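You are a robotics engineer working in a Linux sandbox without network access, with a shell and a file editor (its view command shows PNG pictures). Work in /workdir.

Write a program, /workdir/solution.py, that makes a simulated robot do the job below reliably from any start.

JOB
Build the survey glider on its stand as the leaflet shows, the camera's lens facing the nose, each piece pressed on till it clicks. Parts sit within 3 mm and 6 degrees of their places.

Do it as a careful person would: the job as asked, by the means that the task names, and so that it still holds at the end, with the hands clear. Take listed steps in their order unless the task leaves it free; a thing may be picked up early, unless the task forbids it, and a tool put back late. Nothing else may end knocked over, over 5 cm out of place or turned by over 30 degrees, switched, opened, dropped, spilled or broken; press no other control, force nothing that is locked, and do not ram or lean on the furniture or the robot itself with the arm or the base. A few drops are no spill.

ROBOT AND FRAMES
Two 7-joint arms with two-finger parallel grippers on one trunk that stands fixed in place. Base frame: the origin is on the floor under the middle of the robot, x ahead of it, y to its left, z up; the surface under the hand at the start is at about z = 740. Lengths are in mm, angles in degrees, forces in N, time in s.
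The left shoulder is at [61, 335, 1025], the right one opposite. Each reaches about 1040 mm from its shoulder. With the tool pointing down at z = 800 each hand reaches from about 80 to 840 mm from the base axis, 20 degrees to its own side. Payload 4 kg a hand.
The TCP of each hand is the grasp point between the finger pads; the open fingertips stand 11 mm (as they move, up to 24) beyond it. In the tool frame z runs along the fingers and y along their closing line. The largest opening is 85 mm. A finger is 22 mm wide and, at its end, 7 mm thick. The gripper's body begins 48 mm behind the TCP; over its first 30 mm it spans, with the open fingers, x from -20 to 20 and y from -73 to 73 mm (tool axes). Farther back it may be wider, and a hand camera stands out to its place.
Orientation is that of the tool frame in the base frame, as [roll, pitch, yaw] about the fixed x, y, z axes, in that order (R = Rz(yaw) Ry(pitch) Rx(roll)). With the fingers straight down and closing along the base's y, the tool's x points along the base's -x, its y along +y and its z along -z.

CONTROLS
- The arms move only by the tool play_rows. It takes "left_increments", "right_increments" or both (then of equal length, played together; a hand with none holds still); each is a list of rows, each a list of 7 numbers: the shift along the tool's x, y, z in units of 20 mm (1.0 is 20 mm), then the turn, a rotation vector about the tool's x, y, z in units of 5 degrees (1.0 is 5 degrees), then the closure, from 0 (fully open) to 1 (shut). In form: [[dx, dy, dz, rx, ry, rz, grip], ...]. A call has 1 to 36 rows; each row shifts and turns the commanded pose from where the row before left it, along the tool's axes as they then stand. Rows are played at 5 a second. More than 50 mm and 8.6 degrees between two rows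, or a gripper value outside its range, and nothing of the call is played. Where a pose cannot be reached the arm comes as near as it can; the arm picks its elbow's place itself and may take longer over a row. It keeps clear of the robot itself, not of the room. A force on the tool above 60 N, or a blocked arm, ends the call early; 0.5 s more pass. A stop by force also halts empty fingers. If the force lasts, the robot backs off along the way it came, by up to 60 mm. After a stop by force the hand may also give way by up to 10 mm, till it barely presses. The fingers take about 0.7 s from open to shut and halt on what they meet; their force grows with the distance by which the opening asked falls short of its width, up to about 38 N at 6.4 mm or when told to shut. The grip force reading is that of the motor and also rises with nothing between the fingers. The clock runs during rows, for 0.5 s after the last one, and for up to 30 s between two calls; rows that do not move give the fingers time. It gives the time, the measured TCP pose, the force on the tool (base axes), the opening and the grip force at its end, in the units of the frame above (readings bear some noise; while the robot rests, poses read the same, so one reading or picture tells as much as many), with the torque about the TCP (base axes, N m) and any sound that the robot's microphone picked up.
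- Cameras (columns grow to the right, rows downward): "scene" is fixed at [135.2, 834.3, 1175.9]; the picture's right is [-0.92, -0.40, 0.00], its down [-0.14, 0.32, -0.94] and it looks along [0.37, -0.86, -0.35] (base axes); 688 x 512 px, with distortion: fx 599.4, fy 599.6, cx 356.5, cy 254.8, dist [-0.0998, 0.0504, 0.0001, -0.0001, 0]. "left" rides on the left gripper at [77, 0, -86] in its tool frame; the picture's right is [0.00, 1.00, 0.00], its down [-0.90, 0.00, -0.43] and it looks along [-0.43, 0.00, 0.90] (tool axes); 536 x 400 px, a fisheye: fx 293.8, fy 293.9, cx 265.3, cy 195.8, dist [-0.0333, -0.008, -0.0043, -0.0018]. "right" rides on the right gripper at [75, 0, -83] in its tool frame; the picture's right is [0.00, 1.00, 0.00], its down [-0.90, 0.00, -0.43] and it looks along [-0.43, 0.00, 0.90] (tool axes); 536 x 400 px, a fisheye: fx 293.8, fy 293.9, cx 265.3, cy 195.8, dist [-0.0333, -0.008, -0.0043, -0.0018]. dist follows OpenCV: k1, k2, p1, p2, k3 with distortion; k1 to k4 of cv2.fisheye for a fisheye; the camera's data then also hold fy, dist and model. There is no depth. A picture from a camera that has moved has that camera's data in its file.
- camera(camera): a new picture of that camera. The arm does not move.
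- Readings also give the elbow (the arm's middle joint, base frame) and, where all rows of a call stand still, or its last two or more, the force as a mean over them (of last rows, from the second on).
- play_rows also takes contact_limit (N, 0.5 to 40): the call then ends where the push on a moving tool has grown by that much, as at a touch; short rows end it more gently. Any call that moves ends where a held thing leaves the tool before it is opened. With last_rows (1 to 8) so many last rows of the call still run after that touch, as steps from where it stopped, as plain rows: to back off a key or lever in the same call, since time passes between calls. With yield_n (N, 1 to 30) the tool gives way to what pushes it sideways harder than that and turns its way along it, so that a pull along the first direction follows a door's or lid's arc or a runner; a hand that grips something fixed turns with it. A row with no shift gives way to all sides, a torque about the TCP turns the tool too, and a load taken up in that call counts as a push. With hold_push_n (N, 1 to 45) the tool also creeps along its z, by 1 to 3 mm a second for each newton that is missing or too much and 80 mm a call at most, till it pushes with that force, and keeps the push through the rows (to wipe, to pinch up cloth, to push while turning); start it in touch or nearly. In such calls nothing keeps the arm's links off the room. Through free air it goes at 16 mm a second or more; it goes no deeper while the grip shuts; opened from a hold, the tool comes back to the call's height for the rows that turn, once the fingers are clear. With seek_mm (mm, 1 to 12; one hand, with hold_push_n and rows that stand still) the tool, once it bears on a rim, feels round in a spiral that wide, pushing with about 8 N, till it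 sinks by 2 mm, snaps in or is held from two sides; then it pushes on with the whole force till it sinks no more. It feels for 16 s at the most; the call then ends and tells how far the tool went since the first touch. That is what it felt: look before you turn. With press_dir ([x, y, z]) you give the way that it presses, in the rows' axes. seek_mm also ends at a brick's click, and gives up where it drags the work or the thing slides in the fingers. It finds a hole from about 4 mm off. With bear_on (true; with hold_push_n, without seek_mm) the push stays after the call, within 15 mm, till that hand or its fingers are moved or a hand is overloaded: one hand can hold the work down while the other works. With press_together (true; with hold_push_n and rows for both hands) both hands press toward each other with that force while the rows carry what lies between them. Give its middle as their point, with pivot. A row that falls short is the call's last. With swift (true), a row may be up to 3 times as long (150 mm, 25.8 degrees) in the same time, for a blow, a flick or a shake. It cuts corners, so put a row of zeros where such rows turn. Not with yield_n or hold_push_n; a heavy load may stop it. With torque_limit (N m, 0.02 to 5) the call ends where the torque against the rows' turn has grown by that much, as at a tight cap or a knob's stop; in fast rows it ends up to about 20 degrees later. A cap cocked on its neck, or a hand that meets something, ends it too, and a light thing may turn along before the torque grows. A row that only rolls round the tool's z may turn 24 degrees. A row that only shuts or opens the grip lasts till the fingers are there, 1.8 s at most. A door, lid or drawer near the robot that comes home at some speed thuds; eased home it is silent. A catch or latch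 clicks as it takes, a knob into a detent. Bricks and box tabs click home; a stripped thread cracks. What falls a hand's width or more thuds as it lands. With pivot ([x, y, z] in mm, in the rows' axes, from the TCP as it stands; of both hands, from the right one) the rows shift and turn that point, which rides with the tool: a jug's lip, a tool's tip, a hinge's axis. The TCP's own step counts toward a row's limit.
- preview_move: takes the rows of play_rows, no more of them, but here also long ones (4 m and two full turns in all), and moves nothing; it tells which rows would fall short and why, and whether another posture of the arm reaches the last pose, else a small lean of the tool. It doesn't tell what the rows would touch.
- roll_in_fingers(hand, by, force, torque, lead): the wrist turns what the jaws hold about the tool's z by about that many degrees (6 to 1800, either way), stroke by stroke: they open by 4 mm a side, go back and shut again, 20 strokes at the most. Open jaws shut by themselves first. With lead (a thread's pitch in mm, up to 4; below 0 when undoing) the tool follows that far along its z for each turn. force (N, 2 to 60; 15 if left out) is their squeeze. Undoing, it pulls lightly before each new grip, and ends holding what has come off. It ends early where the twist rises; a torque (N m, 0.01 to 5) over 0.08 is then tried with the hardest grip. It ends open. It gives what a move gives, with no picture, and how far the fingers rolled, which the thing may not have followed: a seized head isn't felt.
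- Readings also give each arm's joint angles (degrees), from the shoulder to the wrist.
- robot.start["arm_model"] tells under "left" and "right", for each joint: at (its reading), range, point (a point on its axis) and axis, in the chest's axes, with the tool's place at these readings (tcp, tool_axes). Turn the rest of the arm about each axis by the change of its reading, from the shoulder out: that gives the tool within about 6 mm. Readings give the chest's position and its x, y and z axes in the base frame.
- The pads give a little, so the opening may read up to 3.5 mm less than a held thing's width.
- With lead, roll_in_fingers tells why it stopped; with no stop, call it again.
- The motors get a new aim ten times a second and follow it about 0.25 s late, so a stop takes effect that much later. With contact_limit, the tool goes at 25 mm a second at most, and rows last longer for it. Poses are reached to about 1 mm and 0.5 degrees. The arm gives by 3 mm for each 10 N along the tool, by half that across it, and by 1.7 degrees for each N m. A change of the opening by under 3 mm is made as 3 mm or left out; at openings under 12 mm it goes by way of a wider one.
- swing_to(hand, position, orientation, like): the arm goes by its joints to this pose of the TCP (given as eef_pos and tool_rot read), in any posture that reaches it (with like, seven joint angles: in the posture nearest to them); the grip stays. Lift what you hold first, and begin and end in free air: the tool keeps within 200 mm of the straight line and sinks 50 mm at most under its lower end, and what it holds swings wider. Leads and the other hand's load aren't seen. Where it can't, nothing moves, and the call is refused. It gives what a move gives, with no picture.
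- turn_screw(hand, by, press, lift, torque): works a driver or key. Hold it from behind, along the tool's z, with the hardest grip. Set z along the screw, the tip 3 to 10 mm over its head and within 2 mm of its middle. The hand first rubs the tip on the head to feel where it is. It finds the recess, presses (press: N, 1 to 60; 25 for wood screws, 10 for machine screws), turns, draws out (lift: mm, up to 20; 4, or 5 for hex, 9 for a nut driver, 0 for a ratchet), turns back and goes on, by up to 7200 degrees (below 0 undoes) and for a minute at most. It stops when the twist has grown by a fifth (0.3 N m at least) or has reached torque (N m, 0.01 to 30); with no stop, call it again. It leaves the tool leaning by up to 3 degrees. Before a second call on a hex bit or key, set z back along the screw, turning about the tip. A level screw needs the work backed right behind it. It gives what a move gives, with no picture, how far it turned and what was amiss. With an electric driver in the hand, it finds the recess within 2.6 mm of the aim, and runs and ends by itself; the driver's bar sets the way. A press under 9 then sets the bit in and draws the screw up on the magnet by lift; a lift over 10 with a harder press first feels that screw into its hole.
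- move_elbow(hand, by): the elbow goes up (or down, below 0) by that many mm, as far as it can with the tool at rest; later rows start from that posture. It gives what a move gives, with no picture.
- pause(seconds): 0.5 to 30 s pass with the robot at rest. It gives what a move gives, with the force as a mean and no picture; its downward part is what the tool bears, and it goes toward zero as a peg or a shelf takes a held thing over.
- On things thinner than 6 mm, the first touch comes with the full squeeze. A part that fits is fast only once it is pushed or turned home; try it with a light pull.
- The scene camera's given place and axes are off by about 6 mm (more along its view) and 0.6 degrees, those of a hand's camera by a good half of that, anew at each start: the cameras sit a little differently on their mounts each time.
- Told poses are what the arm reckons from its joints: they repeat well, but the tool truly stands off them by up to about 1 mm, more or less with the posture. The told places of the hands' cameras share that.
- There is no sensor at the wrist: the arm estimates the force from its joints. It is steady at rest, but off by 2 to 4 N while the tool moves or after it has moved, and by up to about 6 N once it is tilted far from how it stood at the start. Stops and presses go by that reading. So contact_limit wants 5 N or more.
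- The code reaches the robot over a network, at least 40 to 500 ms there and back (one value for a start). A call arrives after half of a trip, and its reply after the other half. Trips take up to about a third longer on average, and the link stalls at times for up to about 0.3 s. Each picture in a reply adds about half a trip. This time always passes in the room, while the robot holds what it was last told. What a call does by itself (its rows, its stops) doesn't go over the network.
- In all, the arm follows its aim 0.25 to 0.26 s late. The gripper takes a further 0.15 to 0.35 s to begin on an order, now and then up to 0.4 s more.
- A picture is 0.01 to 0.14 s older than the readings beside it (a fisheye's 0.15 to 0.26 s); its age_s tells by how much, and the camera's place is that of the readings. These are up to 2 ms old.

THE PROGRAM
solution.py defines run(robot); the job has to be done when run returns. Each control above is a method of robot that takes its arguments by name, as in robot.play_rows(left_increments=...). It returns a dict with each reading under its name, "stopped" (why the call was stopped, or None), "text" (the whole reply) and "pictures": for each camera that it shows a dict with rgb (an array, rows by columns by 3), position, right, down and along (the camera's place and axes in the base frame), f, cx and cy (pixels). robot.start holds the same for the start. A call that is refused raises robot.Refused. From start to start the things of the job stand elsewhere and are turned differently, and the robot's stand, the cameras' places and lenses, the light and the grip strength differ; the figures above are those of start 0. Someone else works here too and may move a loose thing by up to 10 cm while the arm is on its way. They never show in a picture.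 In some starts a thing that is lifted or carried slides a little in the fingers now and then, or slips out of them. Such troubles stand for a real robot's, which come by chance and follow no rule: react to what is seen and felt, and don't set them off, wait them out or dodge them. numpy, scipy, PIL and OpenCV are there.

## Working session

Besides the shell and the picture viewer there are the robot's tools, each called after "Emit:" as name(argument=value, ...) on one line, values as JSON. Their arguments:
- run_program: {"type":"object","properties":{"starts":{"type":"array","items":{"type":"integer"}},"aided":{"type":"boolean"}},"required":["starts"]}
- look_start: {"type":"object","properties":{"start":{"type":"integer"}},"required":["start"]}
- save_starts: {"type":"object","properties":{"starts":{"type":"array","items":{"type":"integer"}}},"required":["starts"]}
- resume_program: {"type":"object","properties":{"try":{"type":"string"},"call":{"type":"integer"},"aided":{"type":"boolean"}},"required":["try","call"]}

Start 0 reads:
t: 0.0
left_eef_pos: [448.3, 99.9, 1074.9]
left_tool_rot: [180.0, 0.0, -180.0]
left_contact_force: [0.0, 0.0, 0.0]
left_moment: [0.0, 0.0, 0.0]
left_grip_width: 85.1
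left_finger_force: 0.1
left_joint angles: [14.5, 21.3, -24.3, 76.7, 8.6, 83.8, 141.8]
left_elbow: [206.9, 298.0, 1418.0]
right_eef_pos: [410.7, -206.4, 1078.1]
right_tool_rot: [180.0, 0.1, -179.9]
right_contact_force: [0.0, 0.0, 0.0]
right_moment: [0.0, 0.0, 0.0]
right_grip_width: 85.1
right_finger_force: 0.0
right_joint angles: [-32.5, 21.3, -72.6, 89.9, 20.4, 83.8, 138.9]
right_elbow: [179.1, -417.0, 1419.1]
chest position: [-0.1, -0.1, 1024.9]
chest axes: [[1.0, 0.0004, 0.0], [-0.0004, 1.0, 0.0], [0.0, 0.0, 1.0]]
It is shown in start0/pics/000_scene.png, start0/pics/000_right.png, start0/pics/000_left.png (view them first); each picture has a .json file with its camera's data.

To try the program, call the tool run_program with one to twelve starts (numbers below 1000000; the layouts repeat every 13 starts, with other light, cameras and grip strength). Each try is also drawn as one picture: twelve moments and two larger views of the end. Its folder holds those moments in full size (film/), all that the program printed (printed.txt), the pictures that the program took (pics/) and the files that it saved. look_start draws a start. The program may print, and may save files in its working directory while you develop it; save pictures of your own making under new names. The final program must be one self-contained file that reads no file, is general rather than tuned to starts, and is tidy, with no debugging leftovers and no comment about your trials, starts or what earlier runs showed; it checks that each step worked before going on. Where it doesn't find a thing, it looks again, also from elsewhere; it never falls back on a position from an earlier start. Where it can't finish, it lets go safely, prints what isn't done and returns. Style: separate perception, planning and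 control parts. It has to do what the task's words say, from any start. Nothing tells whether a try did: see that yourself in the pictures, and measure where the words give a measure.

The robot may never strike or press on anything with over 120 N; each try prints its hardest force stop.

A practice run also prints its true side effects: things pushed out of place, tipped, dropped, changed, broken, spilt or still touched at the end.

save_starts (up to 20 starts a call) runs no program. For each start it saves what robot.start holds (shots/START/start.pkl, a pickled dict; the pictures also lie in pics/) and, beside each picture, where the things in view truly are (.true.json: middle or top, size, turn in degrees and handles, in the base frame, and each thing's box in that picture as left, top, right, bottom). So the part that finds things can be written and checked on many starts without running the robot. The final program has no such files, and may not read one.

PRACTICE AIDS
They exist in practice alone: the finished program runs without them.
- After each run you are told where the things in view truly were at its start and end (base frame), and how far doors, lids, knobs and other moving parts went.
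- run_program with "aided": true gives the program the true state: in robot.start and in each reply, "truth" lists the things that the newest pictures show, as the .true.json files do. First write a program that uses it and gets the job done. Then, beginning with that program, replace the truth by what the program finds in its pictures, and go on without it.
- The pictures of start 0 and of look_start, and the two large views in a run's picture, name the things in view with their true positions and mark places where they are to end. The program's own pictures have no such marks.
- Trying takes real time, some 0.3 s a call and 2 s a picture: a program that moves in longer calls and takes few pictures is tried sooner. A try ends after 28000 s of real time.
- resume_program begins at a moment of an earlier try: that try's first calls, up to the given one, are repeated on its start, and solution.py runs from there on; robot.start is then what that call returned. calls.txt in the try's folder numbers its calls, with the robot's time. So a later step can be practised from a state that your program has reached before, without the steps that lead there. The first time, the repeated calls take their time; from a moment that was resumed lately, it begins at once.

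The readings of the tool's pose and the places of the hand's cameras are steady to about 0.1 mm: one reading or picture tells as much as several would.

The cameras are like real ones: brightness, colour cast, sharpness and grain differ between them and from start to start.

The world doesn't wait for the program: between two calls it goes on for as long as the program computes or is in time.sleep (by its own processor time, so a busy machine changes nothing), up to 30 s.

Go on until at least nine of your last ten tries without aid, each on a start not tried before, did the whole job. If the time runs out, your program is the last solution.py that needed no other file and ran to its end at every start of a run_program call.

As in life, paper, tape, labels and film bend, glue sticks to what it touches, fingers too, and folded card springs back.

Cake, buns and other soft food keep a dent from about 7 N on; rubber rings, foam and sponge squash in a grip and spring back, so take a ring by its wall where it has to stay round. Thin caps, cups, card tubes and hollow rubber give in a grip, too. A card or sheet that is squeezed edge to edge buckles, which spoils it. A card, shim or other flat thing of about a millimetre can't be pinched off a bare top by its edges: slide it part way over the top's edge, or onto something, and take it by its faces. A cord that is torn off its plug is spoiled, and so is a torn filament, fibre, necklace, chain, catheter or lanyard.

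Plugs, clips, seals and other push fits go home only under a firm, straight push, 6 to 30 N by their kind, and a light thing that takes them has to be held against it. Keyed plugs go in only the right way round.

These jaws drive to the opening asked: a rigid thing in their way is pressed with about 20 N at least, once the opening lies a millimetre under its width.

```bash
cd /workdir; ls -laR . | head -50; cat start0/pics/*.json; nproc; python3 -c "import cv2, numpy, scipy; print(cv2.__version__, numpy.__version__, scipy.__version__)"; pip list 2>/dev/null
```

```text
.:
total 16
drwxr-xr-x  4 agent agent 4096 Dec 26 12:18 .
drwxr-xr-x 22 root  root  4096 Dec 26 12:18 ..
drwxr-xr-x  2 agent agent 4096 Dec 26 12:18 pics
drwxr-xr-x  3 agent agent 4096 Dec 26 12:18 start0

./pics:
total 8
drwxr-xr-x 2 agent agent 4096 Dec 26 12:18 .
drwxr-xr-x 4 agent agent 4096 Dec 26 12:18 ..

./start0:
total 12
drwxr-xr-x 3 agent agent 4096 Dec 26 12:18 .
drwxr-xr-x 4 agent agent 4096 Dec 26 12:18 ..
drwxr-xr-x 2 agent agent 4096 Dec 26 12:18 pics

./start0/pics:
total 1216
drwxr-xr-x 2 agent agent   4096 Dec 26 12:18 .
drwxr-xr-x 3 agent agent   4096 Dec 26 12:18 ..
-rw-r--r-- 1 agent agent    269 Jan  1  1970 000_left.json
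-rw-r--r-- 1 agent agent 313768 Jan  1  1970 000_left.png
-rw-r--r-- 1 agent agent    271 Jan  1  1970 000_right.json
-rw-r--r-- 1 agent agent 351465 Jan  1  1970 000_right.png
-rw-r--r-- 1 agent agent    275 Jan  1  1970 000_scene.json
-rw-r--r-- 1 agent agent 553205 Jan  1  1970 000_scene.png
{"position": [371.1, 99.6, 1161.6], "right": [-0.0016, 1.0, 0.0006], "down": [0.9022, 0.0011, 0.4314], "along": [0.4314, 0.0012, -0.9022], "f": 293.8, "cx": 265.3, "cy": 195.8, "fy": 293.9, "dist": [-0.0333, -0.008, -0.0043, -0.0018], "model": "fisheye", "age_s": 0.19}{"position": [335.7, -206.8, 1161.0], "right": [-0.0023, 1.0, 0.0009], "down": [0.9015, 0.0017, 0.4329], "along": [0.4329, 0.0018, -0.9015], "f": 293.8, "cx": 265.3, "cy": 195.8, "fy": 293.9, "dist": [-0.0333, -0.008, -0.0043, -0.0018], "model": "fisheye", "age_s": 0.17}{"position": [135.2, 834.3, 1175.9], "right": [-0.9166, -0.3998, 0.0], "down": [-0.1408, 0.3227, -0.936], "along": [0.3742, -0.8579, -0.3521], "f": 599.4, "cx": 356.5, "cy": 254.8, "fy": 599.6, "dist": [-0.0998, 0.0504, 0.0001, -0.0001, 0], "model": "radial", "age_s": 0.121}2
4.12.0 2.3.5 1.16.1
```

View /workdir/start0/pics/000_scene.png

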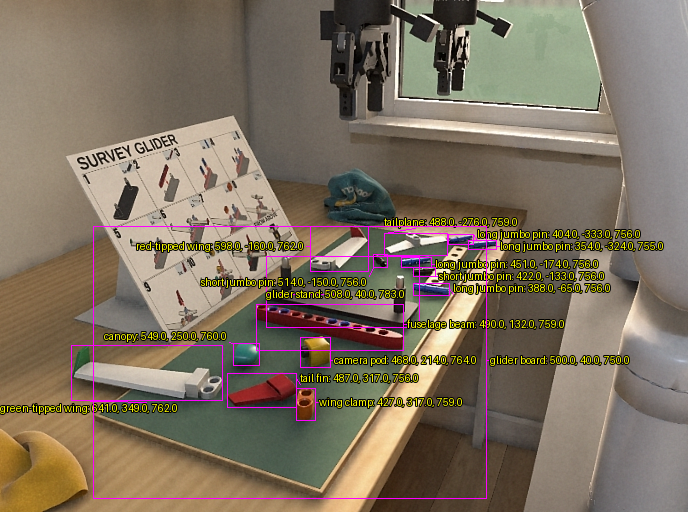

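View /workdir/start0/pics/000_right.png

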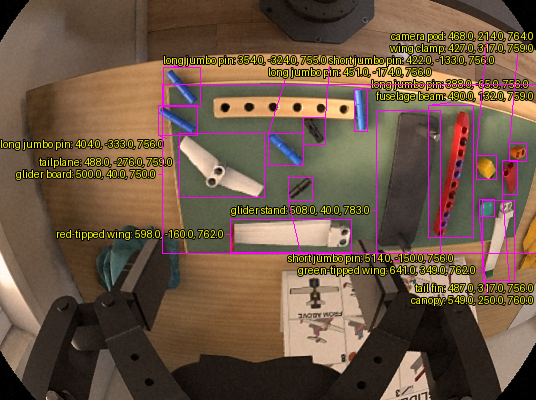

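View /workdir/start0/pics/000_left.png

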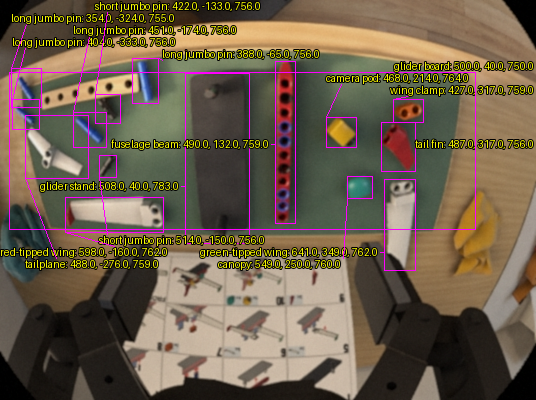

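Emit:
save_starts(starts=[0,1,2,3,4,5,6,7,8,9,10,11,12])

```text
shots/0: start.pkl, pics/000_scene.true.json, pics/000_right.true.json, pics/000_left.true.json
shots/1: start.pkl, pics/000_scene.true.json, pics/000_right.true.json, pics/000_left.true.json
shots/2: start.pkl, pics/000_scene.true.json, pics/000_right.true.json, pics/000_left.true.json
shots/3: start.pkl, pics/000_scene.true.json, pics/000_right.true.json, pics/000_left.true.json
shots/4: start.pkl, pics/000_scene.true.json, pics/000_right.true.json, pics/000_left.true.json
shots/5: start.pkl, pics/000_scene.true.json, pics/000_right.true.json, pics/000_left.true.json
shots/6: start.pkl, pics/000_scene.true.json, pics/000_right.true.json, pics/000_left.true.json
shots/7: start.pkl, pics/000_scene.true.json, pics/000_right.true.json, pics/000_left.true.json
shots/8: start.pkl, pics/000_scene.true.json, pics/000_right.true.json, pics/000_left.true.json
shots/9: start.pkl, pics/000_scene.true.json, pics/000_right.true.json, pics/000_left.true.json
shots/10: start.pkl, pics/000_scene.true.json, pics/000_right.true.json, pics/000_left.true.json
shots/11: start.pkl, pics/000_scene.true.json, pics/000_right.true.json, pics/000_left.true.json
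shots/12: start.pkl, pics/000_scene.true.json, pics/000_right.true.json, pics/000_left.true.json
```

```bash
cd /workdir; ls -R shots/0; cat shots/0/pics/000_scene.true.json; echo; cat shots/0/pics/000_left.true.json; python3 -c "
import pickle
d=pickle.load(open('shots/0/start.pkl','rb'))
for k,v in d.items():
    if k=='pictures':
        for c,p in v.items(): print(c,{a:(b if a!='rgb' else b.shape) for a,b in p.items()})
    else: print(k,v)
"
```

```text
shots/0:
pics
start.pkl

shots/0/pics:
000_left.json
000_left.png
000_left.true.json
000_right.json
000_right.png
000_right.true.json
000_scene.json
000_scene.png
000_scene.true.json
{"time_s": 0.0, "things": [{"name": "glider stand", "centre": [508.0, 40.0, 783.0], "size": [76.0, 244.0, 68.0], "yaw": -90.0, "tilt": 0, "foot_top_z": [749.0, 816.0], "box": [266, 256, 419, 327]}, {"name": "fuselage beam", "centre": [490.0, 132.0, 759.0], "size": [19.0, 239.0, 20.0], "yaw": -90.0, "tilt": 0, "foot_top_z": [749.0, 768.0], "box": [256, 304, 403, 350]}, {"name": "long jumbo pin", "centre": [388.0, -65.0, 756.0], "size": [15.0, 15.0, 60.0], "yaw": 111.0, "tilt": 92, "foot_top_z": [746.0, 766.0], "box": [413, 283, 449, 295]}, {"name": "long jumbo pin", "centre": [404.0, -333.0, 756.0], "size": [15.0, 15.0, 60.0], "yaw": 160.0, "tilt": 93, "foot_top_z": [746.0, 766.0], "box": [448, 234, 473, 244]}, {"name": "long jumbo pin", "centre": [451.0, -174.0, 756.0], "size": [15.0, 15.0, 60.0], "yaw": -54.0, "tilt": 92, "foot_top_z": [746.0, 766.0], "box": [401, 257, 431, 267]}, {"name": "long jumbo pin", "centre": [354.0, -324.0, 755.0], "size": [15.0, 15.0, 60.0], "yaw": 128.0, "tilt": 90, "foot_top_z": [746.0, 764.0], "box": [468, 240, 496, 249]}, {"name": "short jumbo pin", "centre": [514.0, -150.0, 756.0], "size": [15.0, 15.0,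 40.0], "yaw": 44.0, "tilt": 90, "foot_top_z": [748.0, 765.0], "box": [373, 254, 387, 267]}, {"name": "short jumbo pin", "centre": [422.0, -133.0, 756.0], "size": [15.0, 15.0, 40.0], "yaw": -54.0, "tilt": 90, "foot_top_z": [748.0, 765.0], "box": [413, 267, 435, 276]}, {"name": "green-tipped wing", "centre": [641.0, 349.0, 762.0], "size": [200.0, 56.0, 27.0], "yaw": -167.0, "tilt": 0, "foot_top_z": [749.0, 776.0], "box": [71, 345, 222, 400]}, {"name": "red-tipped wing", "centre": [598.0, -160.0, 762.0], "size": [200.0, 56.0, 27.0], "yaw": -92.0, "tilt": 0, "foot_top_z": [749.0, 776.0], "box": [310, 226, 368, 271]}, {"name": "wing clamp", "centre": [427.0, 317.0, 759.0], "size": [19.0, 38.0, 20.0], "yaw": -159.0, "tilt": 0, "foot_top_z": [749.0, 768.0], "box": [296, 388, 315, 420]}, {"name": "tailplane", "centre": [488.0, -276.0, 759.0], "size": [144.0, 43.0, 20.0], "yaw": 54.0, "tilt": 0, "foot_top_z": [749.0, 768.0], "box": [384, 233, 447, 255]}, {"name": "tail fin", "centre": [487.0, 317.0, 756.0], "size": [19.0, 49.0, 70.0], "yaw": 61.0, "tilt": 97, "foot_top_z": [743.0, 770.0], "box": [227, 373, 296, 407]}, {"name": "canopy", "centre": [549.0, 250.0, 760.0], "size": [23.0, 39.0, 29.0], "yaw": -163.0, "tilt": 93, "foot_top_z": [748.0, 772.0], "box": [233, 343, 259, 365]}, {"name": "camera pod", "centre": [468.0, 214.0, 764.0], "size": [26.0, 36.0, 30.0], "yaw": 140.0, "tilt": 0, "foot_top_z": [749.0, 779.0], "box": [300, 337, 330, 367]}, {"name": "glider board", "centre": [500.0, 40.0, 750.0], "size": [780.0, 300.0, 21.0], "yaw": -90.0, "tilt": 0, "foot_top_z": [740.0, 761.0], "box": [93, 226, 486, 498]}]}
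{"time_s": 0.0, "things": [{"name": "glider stand", "centre": [508.0, 40.0, 783.0], "size": [76.0, 244.0, 68.0], "yaw": -90.0, "tilt": 0, "foot_top_z": [749.0, 816.0], "box": [185, 73, 249, 243]}, {"name": "fuselage beam", "centre": [490.0, 132.0, 759.0], "size": [19.0, 239.0, 20.0], "yaw": -90.0, "tilt": 0, "foot_top_z": [749.0, 768.0], "box": [275, 61, 295, 223]}, {"name": "long jumbo pin", "centre": [388.0, -65.0, 756.0], "size": [15.0, 15.0, 60.0], "yaw": 111.0, "tilt": 92, "foot_top_z": [746.0, 766.0], "box": [132, 58, 158, 103]}, {"name": "long jumbo pin", "centre": [404.0, -333.0, 756.0], "size": [15.0, 15.0, 60.0], "yaw": 160.0, "tilt": 93, "foot_top_z": [746.0, 766.0], "box": [12, 99, 39, 129]}, {"name": "long jumbo pin", "centre": [451.0, -174.0, 756.0], "size": [15.0, 15.0, 60.0], "yaw": -54.0, "tilt": 92, "foot_top_z": [746.0, 766.0], "box": [73, 112, 106, 147]}, {"name": "long jumbo pin", "centre": [354.0, -324.0, 755.0], "size": [15.0, 15.0, 60.0], "yaw": 128.0, "tilt": 90, "foot_top_z": [746.0, 764.0], "box": [11, 68, 41, 107]}, {"name": "short jumbo pin", "centre": [514.0, -150.0, 756.0], "size": [15.0, 15.0, 40.0], "yaw": 44.0, "tilt": 90, "foot_top_z": [748.0, 765.0], "box": [99, 155, 116, 177]}, {"name": "short jumbo pin", "centre": [422.0, -133.0, 756.0], "size": [15.0, 15.0, 40.0], "yaw": -54.0, "tilt": 90, "foot_top_z": [748.0, 765.0], "box": [95, 94, 120, 123]}, {"name": "green-tipped wing", "centre": [641.0, 349.0, 762.0], "size": [200.0, 56.0, 27.0], "yaw": -167.0, "tilt": 0, "foot_top_z": [749.0, 776.0], "box": [384, 179, 415, 270]}, {"name": "red-tipped wing", "centre": [598.0, -160.0, 762.0], "size": [200.0, 56.0, 27.0], "yaw": -92.0, "tilt": 0, "foot_top_z": [749.0, 776.0], "box": [65, 197, 163, 232]}, {"name": "wing clamp", "centre": [427.0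, 317.0, 759.0], "size": [19.0, 38.0, 20.0], "yaw": -159.0, "tilt": 0, "foot_top_z": [749.0, 768.0], "box": [393, 99, 423, 122]}, {"name": "tailplane", "centre": [488.0, -276.0, 759.0], "size": [144.0, 43.0, 20.0], "yaw": 54.0, "tilt": 0, "foot_top_z": [749.0, 768.0], "box": [25, 115, 88, 178]}, {"name": "tail fin", "centre": [487.0, 317.0, 756.0], "size": [19.0, 49.0, 70.0], "yaw": 61.0, "tilt": 97, "foot_top_z": [743.0, 770.0], "box": [381, 122, 415, 171]}, {"name": "canopy", "centre": [549.0, 250.0, 760.0], "size": [23.0, 39.0, 29.0], "yaw": -163.0, "tilt": 93, "foot_top_z": [748.0, 772.0], "box": [347, 176, 372, 198]}, {"name": "camera pod", "centre": [468.0, 214.0, 764.0], "size": [26.0, 36.0, 30.0], "yaw": 140.0, "tilt": 0, "foot_top_z": [749.0, 779.0], "box": [326, 117, 356, 147]}, {"name": "glider board", "centre": [500.0, 40.0, 750.0], "size": [780.0, 300.0, 21.0], "yaw": -90.0, "tilt": 0, "foot_top_z": [740.0, 761.0], "box": [9, 72, 475, 229]}]}stopped None
text t: 0.0
left_eef_pos: [448.3, 99.9, 1074.9]
left_tool_rot: [180.0, 0.0, -180.0]
left_contact_force: [0.0, 0.0, 0.0]
left_moment: [0.0, 0.0, 0.0]
left_grip_width: 85.1
left_finger_force: 0.1
left_joint angles: [14.5, 21.3, -24.3, 76.7, 8.6, 83.8, 141.8]
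left_elbow: [206.9, 298.0, 1418.0]
right_eef_pos: [410.7, -206.4, 1078.1]
right_tool_rot: [180.0, 0.1, -179.9]
right_contact_force: [0.0, 0.0, 0.0]
right_moment: [0.0, 0.0, 0.0]
right_grip_width: 85.1
right_finger_force: 0.0
right_joint angles: [-32.5, 21.3, -72.6, 89.9, 20.4, 83.8, 138.9]
right_elbow: [179.1, -417.0, 1419.1]
chest position: [-0.1, -0.1, 1024.9]
chest axes: [[1.0, 0.0004, 0.0], [-0.0004, 1.0, 0.0], [0.0, 0.0, 1.0]]
t 0.0
left_eef_pos [448.3, 99.9, 1074.9]
left_tool_rot [180.0, 0.0, -180.0]
left_contact_force [0.0, 0.0, 0.0]
left_moment [0.0, 0.0, 0.0]
left_grip_width 85.1
left_finger_force 0.1
left_joint angles [14.5, 21.3, -24.3, 76.7, 8.6, 83.8, 141.8]
left_elbow [206.9, 298.0, 1418.0]
right_eef_pos [410.7, -206.4, 1078.1]
right_tool_rot [180.0, 0.1, -179.9]
right_contact_force [0.0, 0.0, 0.0]
right_moment [0.0, 0.0, 0.0]
right_grip_width 85.1
right_finger_force 0.0
right_joint angles [-32.5, 21.3, -72.6, 89.9, 20.4, 83.8, 138.9]
right_elbow [179.1, -417.0, 1419.1]
chest position [-0.1, -0.1, 1024.9]
chest axes [[1.0, 0.0004, 0.0], [-0.0004, 1.0, 0.0], [0.0, 0.0, 1.0]]
scene {'position': array([ 135.2,  834.3, 1175.9]), 'right': array([-0.9166, -0.3998,  0.    ]), 'down': array([-0.1408,  0.3227, -0.936 ]), 'along': array([ 0.3742, -0.8579, -0.3521]), 'f': 599.4, 'cx': 356.5, 'cy': 254.8, 'fy': 599.6, 'dist': array([-0.0998,  0.0504,  0.0001, -0.0001,  0.    ]), 'model': 'radial', 'age_s': 0.121, 'rgb': (512, 688, 3)}
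right {'position': array([ 335.7, -206.8, 1161. ]), 'right': array([-2.3e-03,  1.0e+00,  9.0e-04]), 'down': array([0.9015, 0.0017, 0.4329]), 'along': array([ 0.4329,  0.0018, -0.9015]), 'f': 293.8, 'cx': 265.3, 'cy': 195.8, 'fy': 293.9, 'dist': array([-0.0333, -0.008 , -0.0043, -0.0018]), 'model': 'fisheye', 'age_s': 0.17, 'rgb': (400, 536, 3)}
left {'position': array([ 371.1,   99.6, 1161.6]), 'right': array([-1.6e-03,  1.0e+00,  6.0e-04]), 'down': array([0.9022, 0.0011, 0.4314]), 'along': array([ 0.4314,  0.0012, -0.9022]), 'f': 293.8, 'cx': 265.3, 'cy': 195.8, 'fy': 293.9, 'dist': array([-0.0333, -0.008 , -0.0043, -0.0018]), 'model': 'fisheye', 'age_s': 0.19, 'rgb': (400, 536, 3)}
arm_model {'left': {'at': [14.48, 21.32, -24.26, 76.74, 8.63, 83.8, 141.78], 'range': [[-175.0, 175.0], [-126.0, 126.0], [-175.0, 175.0], [2.0, 145.0], [-175.0, 175.0], [-117.0, 117.0], [-175.0, 175.0]], 'point': [[60.0, 330.0, -128.4], [61.3, 335.2, 0.0], [137.0, 322.2, 196.0], [207.2, 298.1, 392.9], [366.2, 164.9, 371.1], [448.9, 99.7, 359.6], [448.6, 99.6, 192.1]], 'axis': [[0.0, 0.0, -1.0], [0.2501, 0.9682, 0.0], [0.352, -0.0909, 0.9316], [0.5986, 0.787, -0.1494], [0.7811, -0.6149, -0.109], [0.6185, 0.7858, -0.0002], [-0.0009, 0.0005, -1.0]], 'slides': [False, False, False, False, False, False, False], 'tcp': [448.5, 99.7, 50.1], 'tool_axes': [[-1.0, -0.0002, 0.0009], [-0.0002, 1.0, 0.0005], [-0.0009, 0.0005, -1.0]]}, 'right': {'at': [-32.52, 21.31, -72.57, 89.87, 20.41, 83.8, 138.93], 'range': [[-175.0, 175.0], [-126.0, 126.0], [-175.0, 175.0], [2.0, 145.0], [-175.0, 175.0], [-117.0, 117.0], [-175.0, 175.0]], 'point': [[60.0, -330.0, -128.4], [57.1, -334.5, 0.0], [118.2, -381.0, 196.0], [178.9, -417.5, 394.2], [331.2, -276.5, 374.2], [410.5, -207.1, 362.8], [410.5, -206.8, 195.4]], 'axis':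 [[0.0, 0.0, 1.0], [0.5376, 0.8432, 0.0], [-0.3065, 0.1954, -0.9316], [-0.5884, 0.7304, 0.3468], [-0.749, -0.654, 0.1067], [-0.6577, 0.7533, 0.0], [-0.001, -0.0009, 1.0]], 'slides': [False, False, False, False, False, False, False], 'tcp': [410.7, -206.7, 53.3], 'tool_axes': [[-1.0, -0.0009, -0.001], [-0.0009, 1.0, 0.0009], [0.001, 0.0009, -1.0]]}}
```

```bash
cd /workdir; mkdir -p dev v; cat > dev/lay.py <<'E'
import json,glob
for s in range(13):
    print('---',s)
    th={}
    for c in ['scene','left','right']:
        d=json.load(open(f'shots/{s}/pics/000_{c}.true.json'))
        for t in d['things']:
            th[(t['name'],tuple(t['centre']))]=t
    for k,t in th.items(): print('  ',t['name'],t['centre'],t['size'],t['yaw'],t['tilt'],t['foot_top_z'], {k:v for k,v in t.items() if k not in('name','centre','size','yaw','tilt','foot_top_z','box')} or '')
E
python3 dev/lay.py
python3 - <<'E'
import pickle,numpy as np,cv2
for c,(w,h) in dict(scene=(688,512),left=(536,400),right=(536,400)).items():
    ims=[pickle.load(open(f'shots/{s}/start.pkl','rb'))['pictures'][c]['rgb'] for s in range(13)]
    print([i.shape for i in ims])
    ims=[cv2.resize(i,(w,h)) for i in ims]
    for k in range(2):
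        sub=ims[1+6*k:7+6*k]
        cv2.imwrite(f'v/{c}_{k}.png',np.vstack([np.hstack(sub[:3]),np.hstack(sub[3:])])[:,:,::-1])
E
```

```text
--- 0
   glider stand [508.0, 40.0, 783.0] [76.0, 244.0, 68.0] -90.0 0 [749.0, 816.0] 
   fuselage beam [490.0, 132.0, 759.0] [19.0, 239.0, 20.0] -90.0 0 [749.0, 768.0] 
   long jumbo pin [388.0, -65.0, 756.0] [15.0, 15.0, 60.0] 111.0 92 [746.0, 766.0] 
   long jumbo pin [404.0, -333.0, 756.0] [15.0, 15.0, 60.0] 160.0 93 [746.0, 766.0] 
   long jumbo pin [451.0, -174.0, 756.0] [15.0, 15.0, 60.0] -54.0 92 [746.0, 766.0] 
   long jumbo pin [354.0, -324.0, 755.0] [15.0, 15.0, 60.0] 128.0 90 [746.0, 764.0] 
   short jumbo pin [514.0, -150.0, 756.0] [15.0, 15.0, 40.0] 44.0 90 [748.0, 765.0] 
   short jumbo pin [422.0, -133.0, 756.0] [15.0, 15.0, 40.0] -54.0 90 [748.0, 765.0] 
   green-tipped wing [641.0, 349.0, 762.0] [200.0, 56.0, 27.0] -167.0 0 [749.0, 776.0] 
   red-tipped wing [598.0, -160.0, 762.0] [200.0, 56.0, 27.0] -92.0 0 [749.0, 776.0] 
   wing clamp [427.0, 317.0, 759.0] [19.0, 38.0, 20.0] -159.0 0 [749.0, 768.0] 
   tailplane [488.0, -276.0, 759.0] [144.0, 43.0, 20.0] 54.0 0 [749.0, 768.0] 
   tail fin [487.0, 317.0, 756.0] [19.0, 49.0, 70.0] 61.0 97 [743.0, 770.0] 
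   canopy [549.0, 250.0, 760.0] [23.0, 39.0, 29.0] -163.0 93 [748.0, 772.0] 
   camera pod [468.0, 214.0, 764.0] [26.0, 36.0, 30.0] 140.0 0 [749.0, 779.0] 
   glider board [500.0, 40.0, 750.0] [780.0, 300.0, 21.0] -90.0 0 [740.0, 761.0] 
--- 1
   glider stand [508.0, -10.0, 783.0] [76.0, 244.0, 68.0] -90.0 0 [749.0, 816.0] 
   fuselage beam [444.0, 93.0, 759.0] [19.0, 239.0, 20.0] -99.0 0 [749.0, 768.0] 
   long jumbo pin [355.0, 11.0, 755.0] [15.0, 15.0, 60.0] -120.0 90 [746.0, 764.0] 
   long jumbo pin [465.0, -175.0, 756.0] [15.0, 15.0, 60.0] -10.0 92 [746.0, 766.0] 
   long jumbo pin [434.0, -300.0, 756.0] [15.0, 15.0, 60.0] 72.0 92 [746.0, 766.0] 
   long jumbo pin [422.0, -243.0, 756.0] [15.0, 15.0, 60.0] -24.0 92 [746.0, 766.0] 
   short jumbo pin [454.0, -232.0, 756.0] [15.0, 15.0, 40.0] 43.0 90 [748.0, 765.0] 
   short jumbo pin [431.0, -355.0, 756.0] [15.0, 15.0, 40.0] -64.0 90 [748.0, 765.0] 
   green-tipped wing [612.0, 319.0, 762.0] [200.0, 56.0, 27.0] -88.0 0 [749.0, 776.0] 
   red-tipped wing [598.0, -211.0, 762.0] [200.0, 56.0, 27.0] -92.0 0 [749.0, 776.0] 
   wing clamp [459.0, 336.0, 759.0] [19.0, 38.0, 20.0] 150.0 0 [749.0, 768.0] 
   tailplane [521.0, -244.0, 759.0] [144.0, 43.0, 20.0] -85.0 0 [749.0, 768.0] 
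   tail fin [516.0, 335.0, 756.0] [19.0, 49.0, 70.0] 99.0 97 [743.0, 770.0] 
   canopy [429.0, 164.0, 760.0] [23.0, 39.0, 29.0] 152.0 93 [748.0, 772.0] 
   camera pod [493.0, 236.0, 764.0] [26.0, 36.0, 30.0] -20.0 0 [749.0, 779.0] 
   glider board [500.0, -10.0, 750.0] [780.0, 300.0, 21.0] -90.0 0 [740.0, 761.0] 
--- 2
   glider stand [658.0, -10.0, 783.0] [76.0, 244.0, 68.0] -90.0 0 [749.0, 816.0] 
   fuselage beam [679.0, 64.0, 759.0] [19.0, 239.0, 20.0] 89.0 0 [749.0, 768.0] 
   long jumbo pin [528.0, 143.0, 756.0] [15.0, 15.0, 60.0] -63.0 92 [746.0, 766.0] 
   long jumbo pin [612.0, -193.0, 756.0] [15.0, 15.0, 60.0] 60.0 92 [746.0, 766.0] 
   long jumbo pin [522.0, -362.0, 756.0] [15.0, 15.0, 60.0] 11.0 92 [746.0, 766.0] 
   long jumbo pin [649.0, -368.0, 756.0] [15.0, 15.0, 60.0] -60.0 92 [746.0, 766.0] 
   short jumbo pin [639.0, -311.0, 756.0] [15.0, 15.0, 40.0] -76.0 90 [748.0, 765.0] 
   short jumbo pin [585.0, -298.0, 756.0] [15.0, 15.0, 40.0] 65.0 90 [748.0, 765.0] 
   green-tipped wing [743.0, 246.0, 762.0] [200.0, 56.0, 27.0] -88.0 0 [749.0, 776.0] 
   red-tipped wing [748.0, -210.0, 762.0] [200.0, 56.0, 27.0] -92.0 0 [749.0, 776.0] 
   wing clamp [571.0, 228.0, 759.0] [19.0, 38.0, 20.0] -114.0 0 [749.0, 768.0] 
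   tailplane [670.0, -215.0, 759.0] [144.0, 43.0, 20.0] -87.0 0 [749.0, 768.0] 
   tail fin [579.0, 303.0, 756.0] [19.0, 49.0, 70.0] 167.0 97 [743.0, 770.0] 
   canopy [611.0, 163.0, 760.0] [23.0, 39.0, 29.0] -51.0 93 [748.0, 772.0] 
   camera pod [660.0, 251.0, 764.0] [26.0, 36.0, 30.0] 54.0 0 [749.0, 779.0] 
   glider board [650.0, -10.0, 750.0] [780.0, 300.0, 21.0] -90.0 0 [740.0, 761.0] 
--- 3
   glider stand [458.0, -10.0, 783.0] [76.0, 244.0, 68.0] -90.0 0 [749.0, 816.0] 
   fuselage beam [440.0, 82.0, 759.0] [19.0, 239.0, 20.0] -90.0 0 [749.0, 768.0] 
   long jumbo pin [316.0, -91.0, 756.0] [15.0, 15.0, 60.0] 24.0 92 [746.0, 766.0] 
   long jumbo pin [393.0, -379.0, 756.0] [15.0, 15.0, 60.0] 62.0 92 [746.0, 766.0] 
   long jumbo pin [445.0, -184.0, 756.0] [15.0, 15.0, 60.0] 75.0 92 [746.0, 766.0] 
   long jumbo pin [378.0, -316.0, 756.0] [15.0, 15.0, 60.0] -68.0 92 [746.0, 766.0] 
   short jumbo pin [369.0, -169.0, 756.0] [15.0, 15.0, 40.0] -37.0 90 [748.0, 765.0] 
   short jumbo pin [490.0, -200.0, 756.0] [15.0, 15.0, 40.0] -29.0 90 [748.0, 765.0] 
   green-tipped wing [543.0, 246.0, 762.0] [200.0, 56.0, 27.0] -88.0 0 [749.0, 776.0] 
   red-tipped wing [548.0, -210.0, 762.0] [200.0, 56.0, 27.0] -92.0 0 [749.0, 776.0] 
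   wing clamp [372.0, 347.0, 759.0] [19.0, 38.0, 20.0] -160.0 0 [749.0, 768.0] 
   tailplane [453.0, -299.0, 759.0] [144.0, 43.0, 20.0] 105.0 0 [749.0, 768.0] 
   tail fin [446.0, 315.0, 756.0] [19.0, 49.0, 70.0] -113.0 97 [743.0, 770.0] 
   canopy [370.0, 226.0, 760.0] [23.0, 39.0, 29.0] 16.0 93 [748.0, 772.0] 
   camera pod [476.0, 181.0, 764.0] [26.0, 36.0, 30.0] 137.0 0 [749.0, 779.0] 
   glider board [450.0, -10.0, 750.0] [780.0, 300.0, 21.0] -90.0 0 [740.0, 761.0] 
--- 4
   glider stand [508.0, 40.0, 783.0] [76.0, 244.0, 68.0] -90.0 0 [749.0, 816.0] 
   fuselage beam [490.0, 132.0, 759.0] [19.0, 239.0, 20.0] -90.0 0 [749.0, 768.0] 
   long jumbo pin [342.0, -170.0, 753.0] [15.0, 15.0, 60.0] -144.0 106 [737.0, 770.0] 
   long jumbo pin [451.0, -210.0, 756.0] [15.0, 15.0, 60.0] -42.0 92 [746.0, 766.0] 
   long jumbo pin [428.0, -299.0, 756.0] [15.0, 15.0, 60.0] -28.0 92 [746.0, 766.0] 
   long jumbo pin [415.0, -208.0, 756.0] [15.0, 15.0, 60.0] -8.0 92 [746.0, 766.0] 
   short jumbo pin [358.0, -240.0, 756.0] [15.0, 15.0, 40.0] -16.0 90 [748.0, 765.0] 
   short jumbo pin [447.0, -135.0, 756.0] [15.0, 15.0, 40.0] 2.0 90 [748.0, 765.0] 
   green-tipped wing [593.0, 296.0, 762.0] [200.0, 56.0, 27.0] -88.0 0 [749.0, 776.0] 
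   red-tipped wing [598.0, -160.0, 762.0] [200.0, 56.0, 27.0] -92.0 0 [749.0, 776.0] 
   wing clamp [424.0, 311.0, 759.0] [19.0, 38.0, 20.0] -89.0 0 [749.0, 768.0] 
   tailplane [507.0, -295.0, 759.0] [144.0, 43.0, 20.0] 86.0 0 [749.0, 768.0] 
   tail fin [467.0, 273.0, 756.0] [19.0, 49.0, 70.0] 174.0 97 [743.0, 770.0] 
   canopy [494.0, 393.0, 760.0] [23.0, 39.0, 29.0] 113.0 93 [748.0, 772.0] 
   camera pod [416.0, 367.0, 764.0] [26.0, 36.0, 30.0] 51.0 0 [749.0, 779.0] 
   glider board [500.0, 40.0, 750.0] [780.0, 300.0, 21.0] -90.0 0 [740.0, 761.0] 
--- 5
   glider stand [458.0, -60.0, 783.0] [76.0, 244.0, 68.0] -90.0 0 [749.0, 816.0] 
   fuselage beam [437.0, 64.0, 759.0] [19.0, 239.0, 20.0] -90.0 0 [749.0, 768.0] 
   long jumbo pin [265.0, -235.0, 747.0] [15.0, 15.0, 60.0] -4.0 92 [737.0, 757.0] 
   long jumbo pin [352.0, -436.0, 756.0] [15.0, 15.0, 60.0] 62.0 92 [746.0, 766.0] 
   long jumbo pin [460.0, -229.0, 756.0] [15.0, 15.0, 60.0] -30.0 92 [746.0, 766.0] 
   long jumbo pin [338.0, -360.0, 779.0] [15.0, 15.0, 60.0] -90.0 0 [749.0, 808.0] 
   short jumbo pin [384.0, -222.0, 756.0] [15.0, 15.0, 40.0] -18.0 90 [748.0, 765.0] 
   short jumbo pin [335.0, -395.0, 756.0] [15.0, 15.0, 40.0] -70.0 90 [748.0, 765.0] 
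   green-tipped wing [539.0, 194.0, 762.0] [200.0, 56.0, 27.0] 80.0 0 [749.0, 776.0] 
   red-tipped wing [548.0, -261.0, 762.0] [200.0, 56.0, 27.0] -92.0 0 [749.0, 776.0] 
   wing clamp [449.0, 109.0, 759.0] [19.0, 38.0, 20.0] 83.0 0 [749.0, 768.0] 
   tailplane [427.0, -341.0, 759.0] [144.0, 43.0, 20.0] -128.0 0 [749.0, 768.0] 
   tail fin [435.0, 323.0, 752.0] [19.0, 49.0, 70.0] 100.0 90 [743.0, 761.0] 
   canopy [428.0, 257.0, 760.0] [23.0, 39.0, 29.0] 8.0 93 [748.0, 772.0] 
   camera pod [461.0, 171.0, 764.0] [26.0, 36.0, 30.0] 90.0 0 [749.0, 779.0] 
   glider board [450.0, -60.0, 750.0] [780.0, 300.0, 21.0] -90.0 0 [740.0, 761.0] 
--- 6
   glider stand [394.0, 86.0, 783.0] [76.0, 244.0, 68.0] -95.0 0 [749.0, 816.0] 
   fuselage beam [388.0, 215.0, 759.0] [19.0, 239.0, 20.0] 91.0 0 [749.0, 768.0] 
   long jumbo pin [262.0, 167.0, 756.0] [15.0, 15.0, 60.0] -77.0 92 [747.0, 765.0] 
   long jumbo pin [272.0, -312.0, 747.0] [15.0, 15.0, 60.0] -82.0 92 [737.0, 757.0] 
   long jumbo pin [345.0, -178.0, 756.0] [15.0, 15.0, 60.0] -20.0 92 [747.0, 765.0] 
   long jumbo pin [430.0, -241.0, 756.0] [15.0, 15.0, 60.0] 136.0 92 [747.0, 765.0] 
   short jumbo pin [339.0, -274.0, 757.0] [15.0, 15.0, 40.0] 19.0 90 [749.0, 764.0] 
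   short jumbo pin [342.0, -126.0, 757.0] [15.0, 15.0, 40.0] -36.0 90 [749.0, 764.0] 
   green-tipped wing [485.0, 353.0, 762.0] [200.0, 56.0, 27.0] -89.0 0 [749.0, 776.0] 
   red-tipped wing [484.0, -103.0, 762.0] [200.0, 56.0, 27.0] -93.0 0 [749.0, 776.0] 
   wing clamp [282.0, 387.0, 759.0] [19.0, 38.0, 20.0] -137.0 0 [749.0, 768.0] 
   tailplane [406.0, -106.0, 759.0] [144.0, 43.0, 20.0] -88.0 0 [749.0, 768.0] 
   tail fin [357.0, 476.0, 755.0] [19.0, 49.0, 70.0] 85.0 102 [739.0, 771.0] 
   canopy [365.0, 385.0, 760.0] [23.0, 39.0, 29.0] -59.0 93 [748.0, 772.0] 
   camera pod [320.0, 300.0, 764.0] [26.0, 36.0, 30.0] -118.0 0 [749.0, 779.0] 
   glider board [388.0, 99.0, 750.0] [780.0, 300.0, 21.0] -91.0 0 [740.0, 761.0] 
--- 7
   glider stand [374.0, -30.0, 783.0] [76.0, 244.0, 68.0] 89.0 0 [749.0, 816.0] 
   fuselage beam [429.0, 55.0, 759.0] [19.0, 239.0, 20.0] 83.0 0 [749.0, 768.0] 
   long jumbo pin [279.0, -119.0, 756.0] [15.0, 15.0, 60.0] 91.0 92 [746.0, 766.0] 
   long jumbo pin [364.0, -266.0, 756.0] [15.0, 15.0, 60.0] 169.0 92 [746.0, 766.0] 
   long jumbo pin [360.0, -378.0, 756.0] [15.0, 15.0, 60.0] -131.0 92 [746.0, 766.0] 
   long jumbo pin [260.0, -257.0, 756.0] [15.0, 15.0, 60.0] -177.0 92 [746.0, 766.0] 
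   short jumbo pin [328.0, -332.0, 756.0] [15.0, 15.0, 40.0] 84.0 90 [748.0, 765.0] 
   short jumbo pin [451.0, -384.0, 756.0] [15.0, 15.0, 40.0] 172.0 90 [748.0, 765.0] 
   green-tipped wing [493.0, 196.0, 762.0] [200.0, 56.0, 27.0] -88.0 0 [749.0, 776.0] 
   red-tipped wing [456.0, -226.0, 762.0] [200.0, 56.0, 27.0] -115.0 0 [749.0, 776.0] 
   wing clamp [289.0, 280.0, 759.0] [19.0, 38.0, 20.0] -92.0 0 [749.0, 768.0] 
   tailplane [294.0, -432.0, 759.0] [144.0, 43.0, 20.0] -6.0 0 [749.0, 768.0] 
   tail fin [404.0, 218.0, 756.0] [19.0, 49.0, 70.0] -69.0 97 [743.0, 770.0] 
   canopy [310.0, 120.0, 764.0] [23.0, 39.0, 29.0] -78.0 0 [749.0, 778.0] 
   camera pod [373.0, 167.0, 764.0] [26.0, 36.0, 30.0] 30.0 0 [749.0, 779.0] 
[(512, 688, 3), (512, 688, 3), (512, 688, 3), (512, 688, 3), (512, 688, 3), (512, 688, 3), (512, 688, 3), (512, 688, 3), (512, 688, 3), (512, 688, 3), (512, 688, 3), (512, 688, 3), (512, 688, 3)]
[(400, 536, 3), (400, 536, 3), (400, 536, 3), (400, 536, 3), (400, 536, 3), (400, 536, 3), (400, 536, 3), (400, 536, 3), (400, 536, 3), (400, 536, 3), (400, 536, 3), (400, 536, 3), (400, 536, 3)]
[(400, 536, 3), (400, 536, 3), (400, 536, 3), (400, 536, 3), (400, 536, 3), (400, 536, 3), (400, 536, 3), (400, 536, 3), (400, 536, 3), (400, 536, 3), (400, 536, 3), (400, 536, 3), (400, 536, 3)]Traceback (most recent call last):
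  File "/workdir/dev/lay.py", line 9, in <module>
    for k,t in th.items(): print('  ',t['name'],t['centre'],t['size'],t['yaw'],t['tilt'],t['foot_top_z'], {k:v for k,v in t.items() if k not in('name','centre','size','yaw','tilt','foot_top_z','box')} or '')
                                                            ~^^^^^^^^
KeyError: 'size'
```

```bash
cd /workdir; cat > dev/lay.py <<'E'
import json,glob,sys
for s in map(int,sys.argv[1:]):
    print('---',s)
    th={}
    for c in ['scene','left','right']:
        d=json.load(open(f'shots/{s}/pics/000_{c}.true.json'))
        for t in d['things']:
            th[(t['name'],tuple(t.get('centre',t.get('top',[]))))]=t
    for k,t in th.items(): print('  ',*[v for k,v in t.items() if k not in('box','size')])
E
python3 dev/lay.py 7 8 9 10 11 12; grep -o '{"name": "glider board[^}]*}' shots/7/pics/000_scene.true.json
```

```text
--- 7
   glider stand [374.0, -30.0, 783.0] 89.0 0 [749.0, 816.0]
   fuselage beam [429.0, 55.0, 759.0] 83.0 0 [749.0, 768.0]
   long jumbo pin [279.0, -119.0, 756.0] 91.0 92 [746.0, 766.0]
   long jumbo pin [364.0, -266.0, 756.0] 169.0 92 [746.0, 766.0]
   long jumbo pin [360.0, -378.0, 756.0] -131.0 92 [746.0, 766.0]
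   long jumbo pin [260.0, -257.0, 756.0] -177.0 92 [746.0, 766.0]
   short jumbo pin [328.0, -332.0, 756.0] 84.0 90 [748.0, 765.0]
   short jumbo pin [451.0, -384.0, 756.0] 172.0 90 [748.0, 765.0]
   green-tipped wing [493.0, 196.0, 762.0] -88.0 0 [749.0, 776.0]
   red-tipped wing [456.0, -226.0, 762.0] -115.0 0 [749.0, 776.0]
   wing clamp [289.0, 280.0, 759.0] -92.0 0 [749.0, 768.0]
   tailplane [294.0, -432.0, 759.0] -6.0 0 [749.0, 768.0]
   tail fin [404.0, 218.0, 756.0] -69.0 97 [743.0, 770.0]
   canopy [310.0, 120.0, 764.0] -78.0 0 [749.0, 778.0]
   camera pod [373.0, 167.0, 764.0] 30.0 0 [749.0, 779.0]
   teal t-shirt [593.0, -560.0, 772.0] [[492.0, -509.0, 744.0], [641.0, -678.0, 748.0], [692.0, -605.0, 742.0], [523.0, -461.0, 744.0]] 851.0 [[514.0, -565.0, 741.0], [586.0, -556.0, 741.0], [643.0, -659.0, 741.0], [538.0, -484.0, 741.0]] 0.21 [677.0, -583.0, 745.0]
--- 8
   glider stand [467.0, -21.0, 783.0] -108.0 0 [749.0, 816.0]
   fuselage beam [490.0, 82.0, 759.0] -90.0 0 [749.0, 768.0]
   long jumbo pin [388.0, -140.0, 779.0] -90.0 0 [749.0, 808.0]
   long jumbo pin [435.0, -322.0, 756.0] 149.0 92 [746.0, 766.0]
   long jumbo pin [456.0, -169.0, 756.0] -163.0 92 [746.0, 766.0]
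   long jumbo pin [503.0, -340.0, 756.0] -123.0 92 [746.0, 766.0]
   short jumbo pin [461.0, -364.0, 756.0] -105.0 90 [748.0, 765.0]
   short jumbo pin [360.0, -320.0, 756.0] -177.0 90 [748.0, 765.0]
   green-tipped wing [593.0, 246.0, 762.0] -88.0 0 [749.0, 776.0]
   red-tipped wing [598.0, -210.0, 762.0] -92.0 0 [749.0, 776.0]
   wing clamp [475.0, 247.0, 759.0] -116.0 0 [749.0, 768.0]
   tailplane [520.0, -215.0, 759.0] -87.0 0 [749.0, 768.0]
   tail fin [386.0, 195.0, 756.0] 47.0 97 [743.0, 770.0]
   canopy [406.0, 336.0, 760.0] -156.0 93 [748.0, 772.0]
   camera pod [444.0, 190.0, 764.0] -27.0 0 [749.0, 779.0]
   teal t-shirt [693.0, -510.0, 772.0] [[592.0, -459.0, 744.0], [741.0, -628.0, 748.0], [792.0, -555.0, 742.0], [623.0, -411.0, 744.0]] 851.0 [[614.0, -515.0, 741.0], [686.0, -506.0, 741.0], [743.0, -609.0, 741.0], [638.0, -434.0, 741.0]] 0.21 [777.0, -533.0, 745.0]
--- 9
   glider stand [458.0, -10.0, 783.0] -90.0 0 [749.0, 816.0]
   fuselage beam [440.0, 82.0, 759.0] -90.0 0 [749.0, 768.0]
   long jumbo pin [331.0, 51.0, 756.0] 64.0 92 [746.0, 766.0]
   long jumbo pin [409.0, -238.0, 756.0] -54.0 92 [746.0, 766.0]
   long jumbo pin [361.0, -354.0, 756.0] -159.0 92 [746.0, 766.0]
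   long jumbo pin [421.0, -278.0, 756.0] 7.0 92 [746.0, 766.0]
   short jumbo pin [442.0, -373.0, 756.0] -13.0 90 [748.0, 765.0]
   short jumbo pin [308.0, -382.0, 756.0] -60.0 90 [748.0, 765.0]
   green-tipped wing [581.0, 318.0, 762.0] -138.0 0 [749.0, 776.0]
   red-tipped wing [552.0, -294.0, 762.0] -93.0 0 [749.0, 776.0]
   wing clamp [424.0, 239.0, 759.0] -174.0 0 [749.0, 768.0]
   tailplane [478.0, -209.0, 759.0] -93.0 0 [749.0, 768.0]
   tail fin [390.0, 332.0, 756.0] 173.0 97 [743.0, 770.0]
   canopy [334.0, 266.0, 760.0] -72.0 93 [748.0, 772.0]
   camera pod [355.0, 182.0, 764.0] 26.0 0 [749.0, 779.0]
   glider board [450.0, -10.0, 750.0] -90.0 0 [740.0, 761.0]
--- 10
   glider stand [408.0, -60.0, 783.0] -90.0 0 [749.0, 816.0]
   fuselage beam [334.0, 71.0, 759.0] -111.0 0 [749.0, 768.0]
   long jumbo pin [263.0, -68.0, 756.0] -27.0 92 [746.0, 766.0]
   long jumbo pin [410.0, -381.0, 756.0] 30.0 92 [746.0, 766.0]
   long jumbo pin [336.0, -438.0, 756.0] 177.0 94 [745.0, 766.0]
   long jumbo pin [299.0, -458.0, 753.0] -44.0 105 [735.0, 771.0]
   short jumbo pin [324.0, -341.0, 756.0] -16.0 90 [748.0, 765.0]
   short jumbo pin [351.0, -253.0, 756.0] 70.0 90 [748.0, 765.0]
   green-tipped wing [493.0, 196.0, 762.0] -88.0 0 [749.0, 776.0]
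   red-tipped wing [498.0, -260.0, 762.0] -92.0 0 [749.0, 776.0]
   wing clamp [307.0, 264.0, 759.0] -85.0 0 [749.0, 768.0]
   tailplane [420.0, -265.0, 759.0] -87.0 0 [749.0, 768.0]
   tail fin [365.0, 319.0, 756.0] -172.0 97 [743.0, 770.0]
   canopy [424.0, 301.0, 760.0] -33.0 93 [748.0, 772.0]
   camera pod [390.0, 160.0, 764.0] 88.0 0 [749.0, 779.0]
   glider board [400.0, -60.0, 750.0] -90.0 0 [740.0, 761.0]
--- 11
   glider stand [458.0, -60.0, 783.0] -90.0 0 [749.0, 816.0]
   fuselage beam [440.0, 32.0, 759.0] -90.0 0 [749.0, 768.0]
   long jumbo pin [314.0, -161.0, 756.0] 77.0 92 [746.0, 766.0]
   long jumbo pin [491.0, -245.0, 756.0] 60.0 92 [746.0, 766.0]
   long jumbo pin [407.0, -237.0, 756.0] -58.0 92 [746.0, 766.0]
   long jumbo pin [335.0, -423.0, 756.0] -59.0 92 [746.0, 766.0]
   short jumbo pin [445.0, -216.0, 756.0] 14.0 90 [748.0, 765.0]
   short jumbo pin [364.0, -274.0, 756.0] 12.0 90 [748.0, 765.0]
   green-tipped wing [524.0, 163.0, 762.0] -93.0 0 [749.0, 776.0]
   red-tipped wing [548.0, -260.0, 762.0] -92.0 0 [749.0, 776.0]
   wing clamp [343.0, 128.0, 759.0] 120.0 0 [749.0, 768.0]
   tailplane [425.0, -381.0, 759.0] -45.0 0 [749.0, 768.0]
   tail fin [346.0, 312.0, 756.0] -164.0 97 [743.0, 770.0]
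   canopy [458.0, 300.0, 760.0] 71.0 93 [748.0, 772.0]
   camera pod [422.0, 224.0, 764.0] 48.0 0 [749.0, 779.0]
   glider board [450.0, -60.0, 750.0] -90.0 0 [740.0, 761.0]
--- 12
   glider stand [458.0, 40.0, 783.0] -90.0 0 [749.0, 816.0]
   fuselage beam [381.0, 144.0, 759.0] -85.0 0 [749.0, 768.0]
   long jumbo pin [306.0, -39.0, 755.0] -112.0 95 [744.0, 767.0]
   long jumbo pin [362.0, -343.0, 756.0] -96.0 92 [746.0, 766.0]
   long jumbo pin [414.0, -192.0, 756.0] 104.0 92 [746.0, 766.0]
   long jumbo pin [363.0, -170.0, 756.0] 4.0 92 [746.0, 766.0]
   short jumbo pin [399.0, -302.0, 756.0] -69.0 90 [748.0, 765.0]
   short jumbo pin [373.0, -210.0, 756.0] 61.0 95 [746.0, 767.0]
   green-tipped wing [543.0, 296.0, 762.0] -88.0 0 [749.0, 776.0]
   red-tipped wing [553.0, -144.0, 762.0] 87.0 0 [749.0, 776.0]
   wing clamp [334.0, 236.0, 759.0] 137.0 0 [749.0, 768.0]
   tailplane [470.0, -165.0, 759.0] -87.0 0 [749.0, 768.0]
   tail fin [457.0, 340.0, 756.0] -150.0 97 [743.0, 770.0]
   canopy [385.0, 350.0, 760.0] 3.0 93 [748.0, 772.0]
   camera pod [351.0, 296.0, 764.0] -14.0 0 [749.0, 779.0]
   teal t-shirt [643.0, -460.0, 772.0] [[542.0, -409.0, 744.0], [691.0, -578.0, 748.0], [742.0, -505.0, 742.0], [573.0, -361.0, 744.0]] 851.0 [[564.0, -465.0, 741.0], [636.0, -456.0, 741.0], [693.0, -559.0, 741.0], [588.0, -384.0, 741.0]] 0.21 [727.0, -483.0, 745.0]
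```

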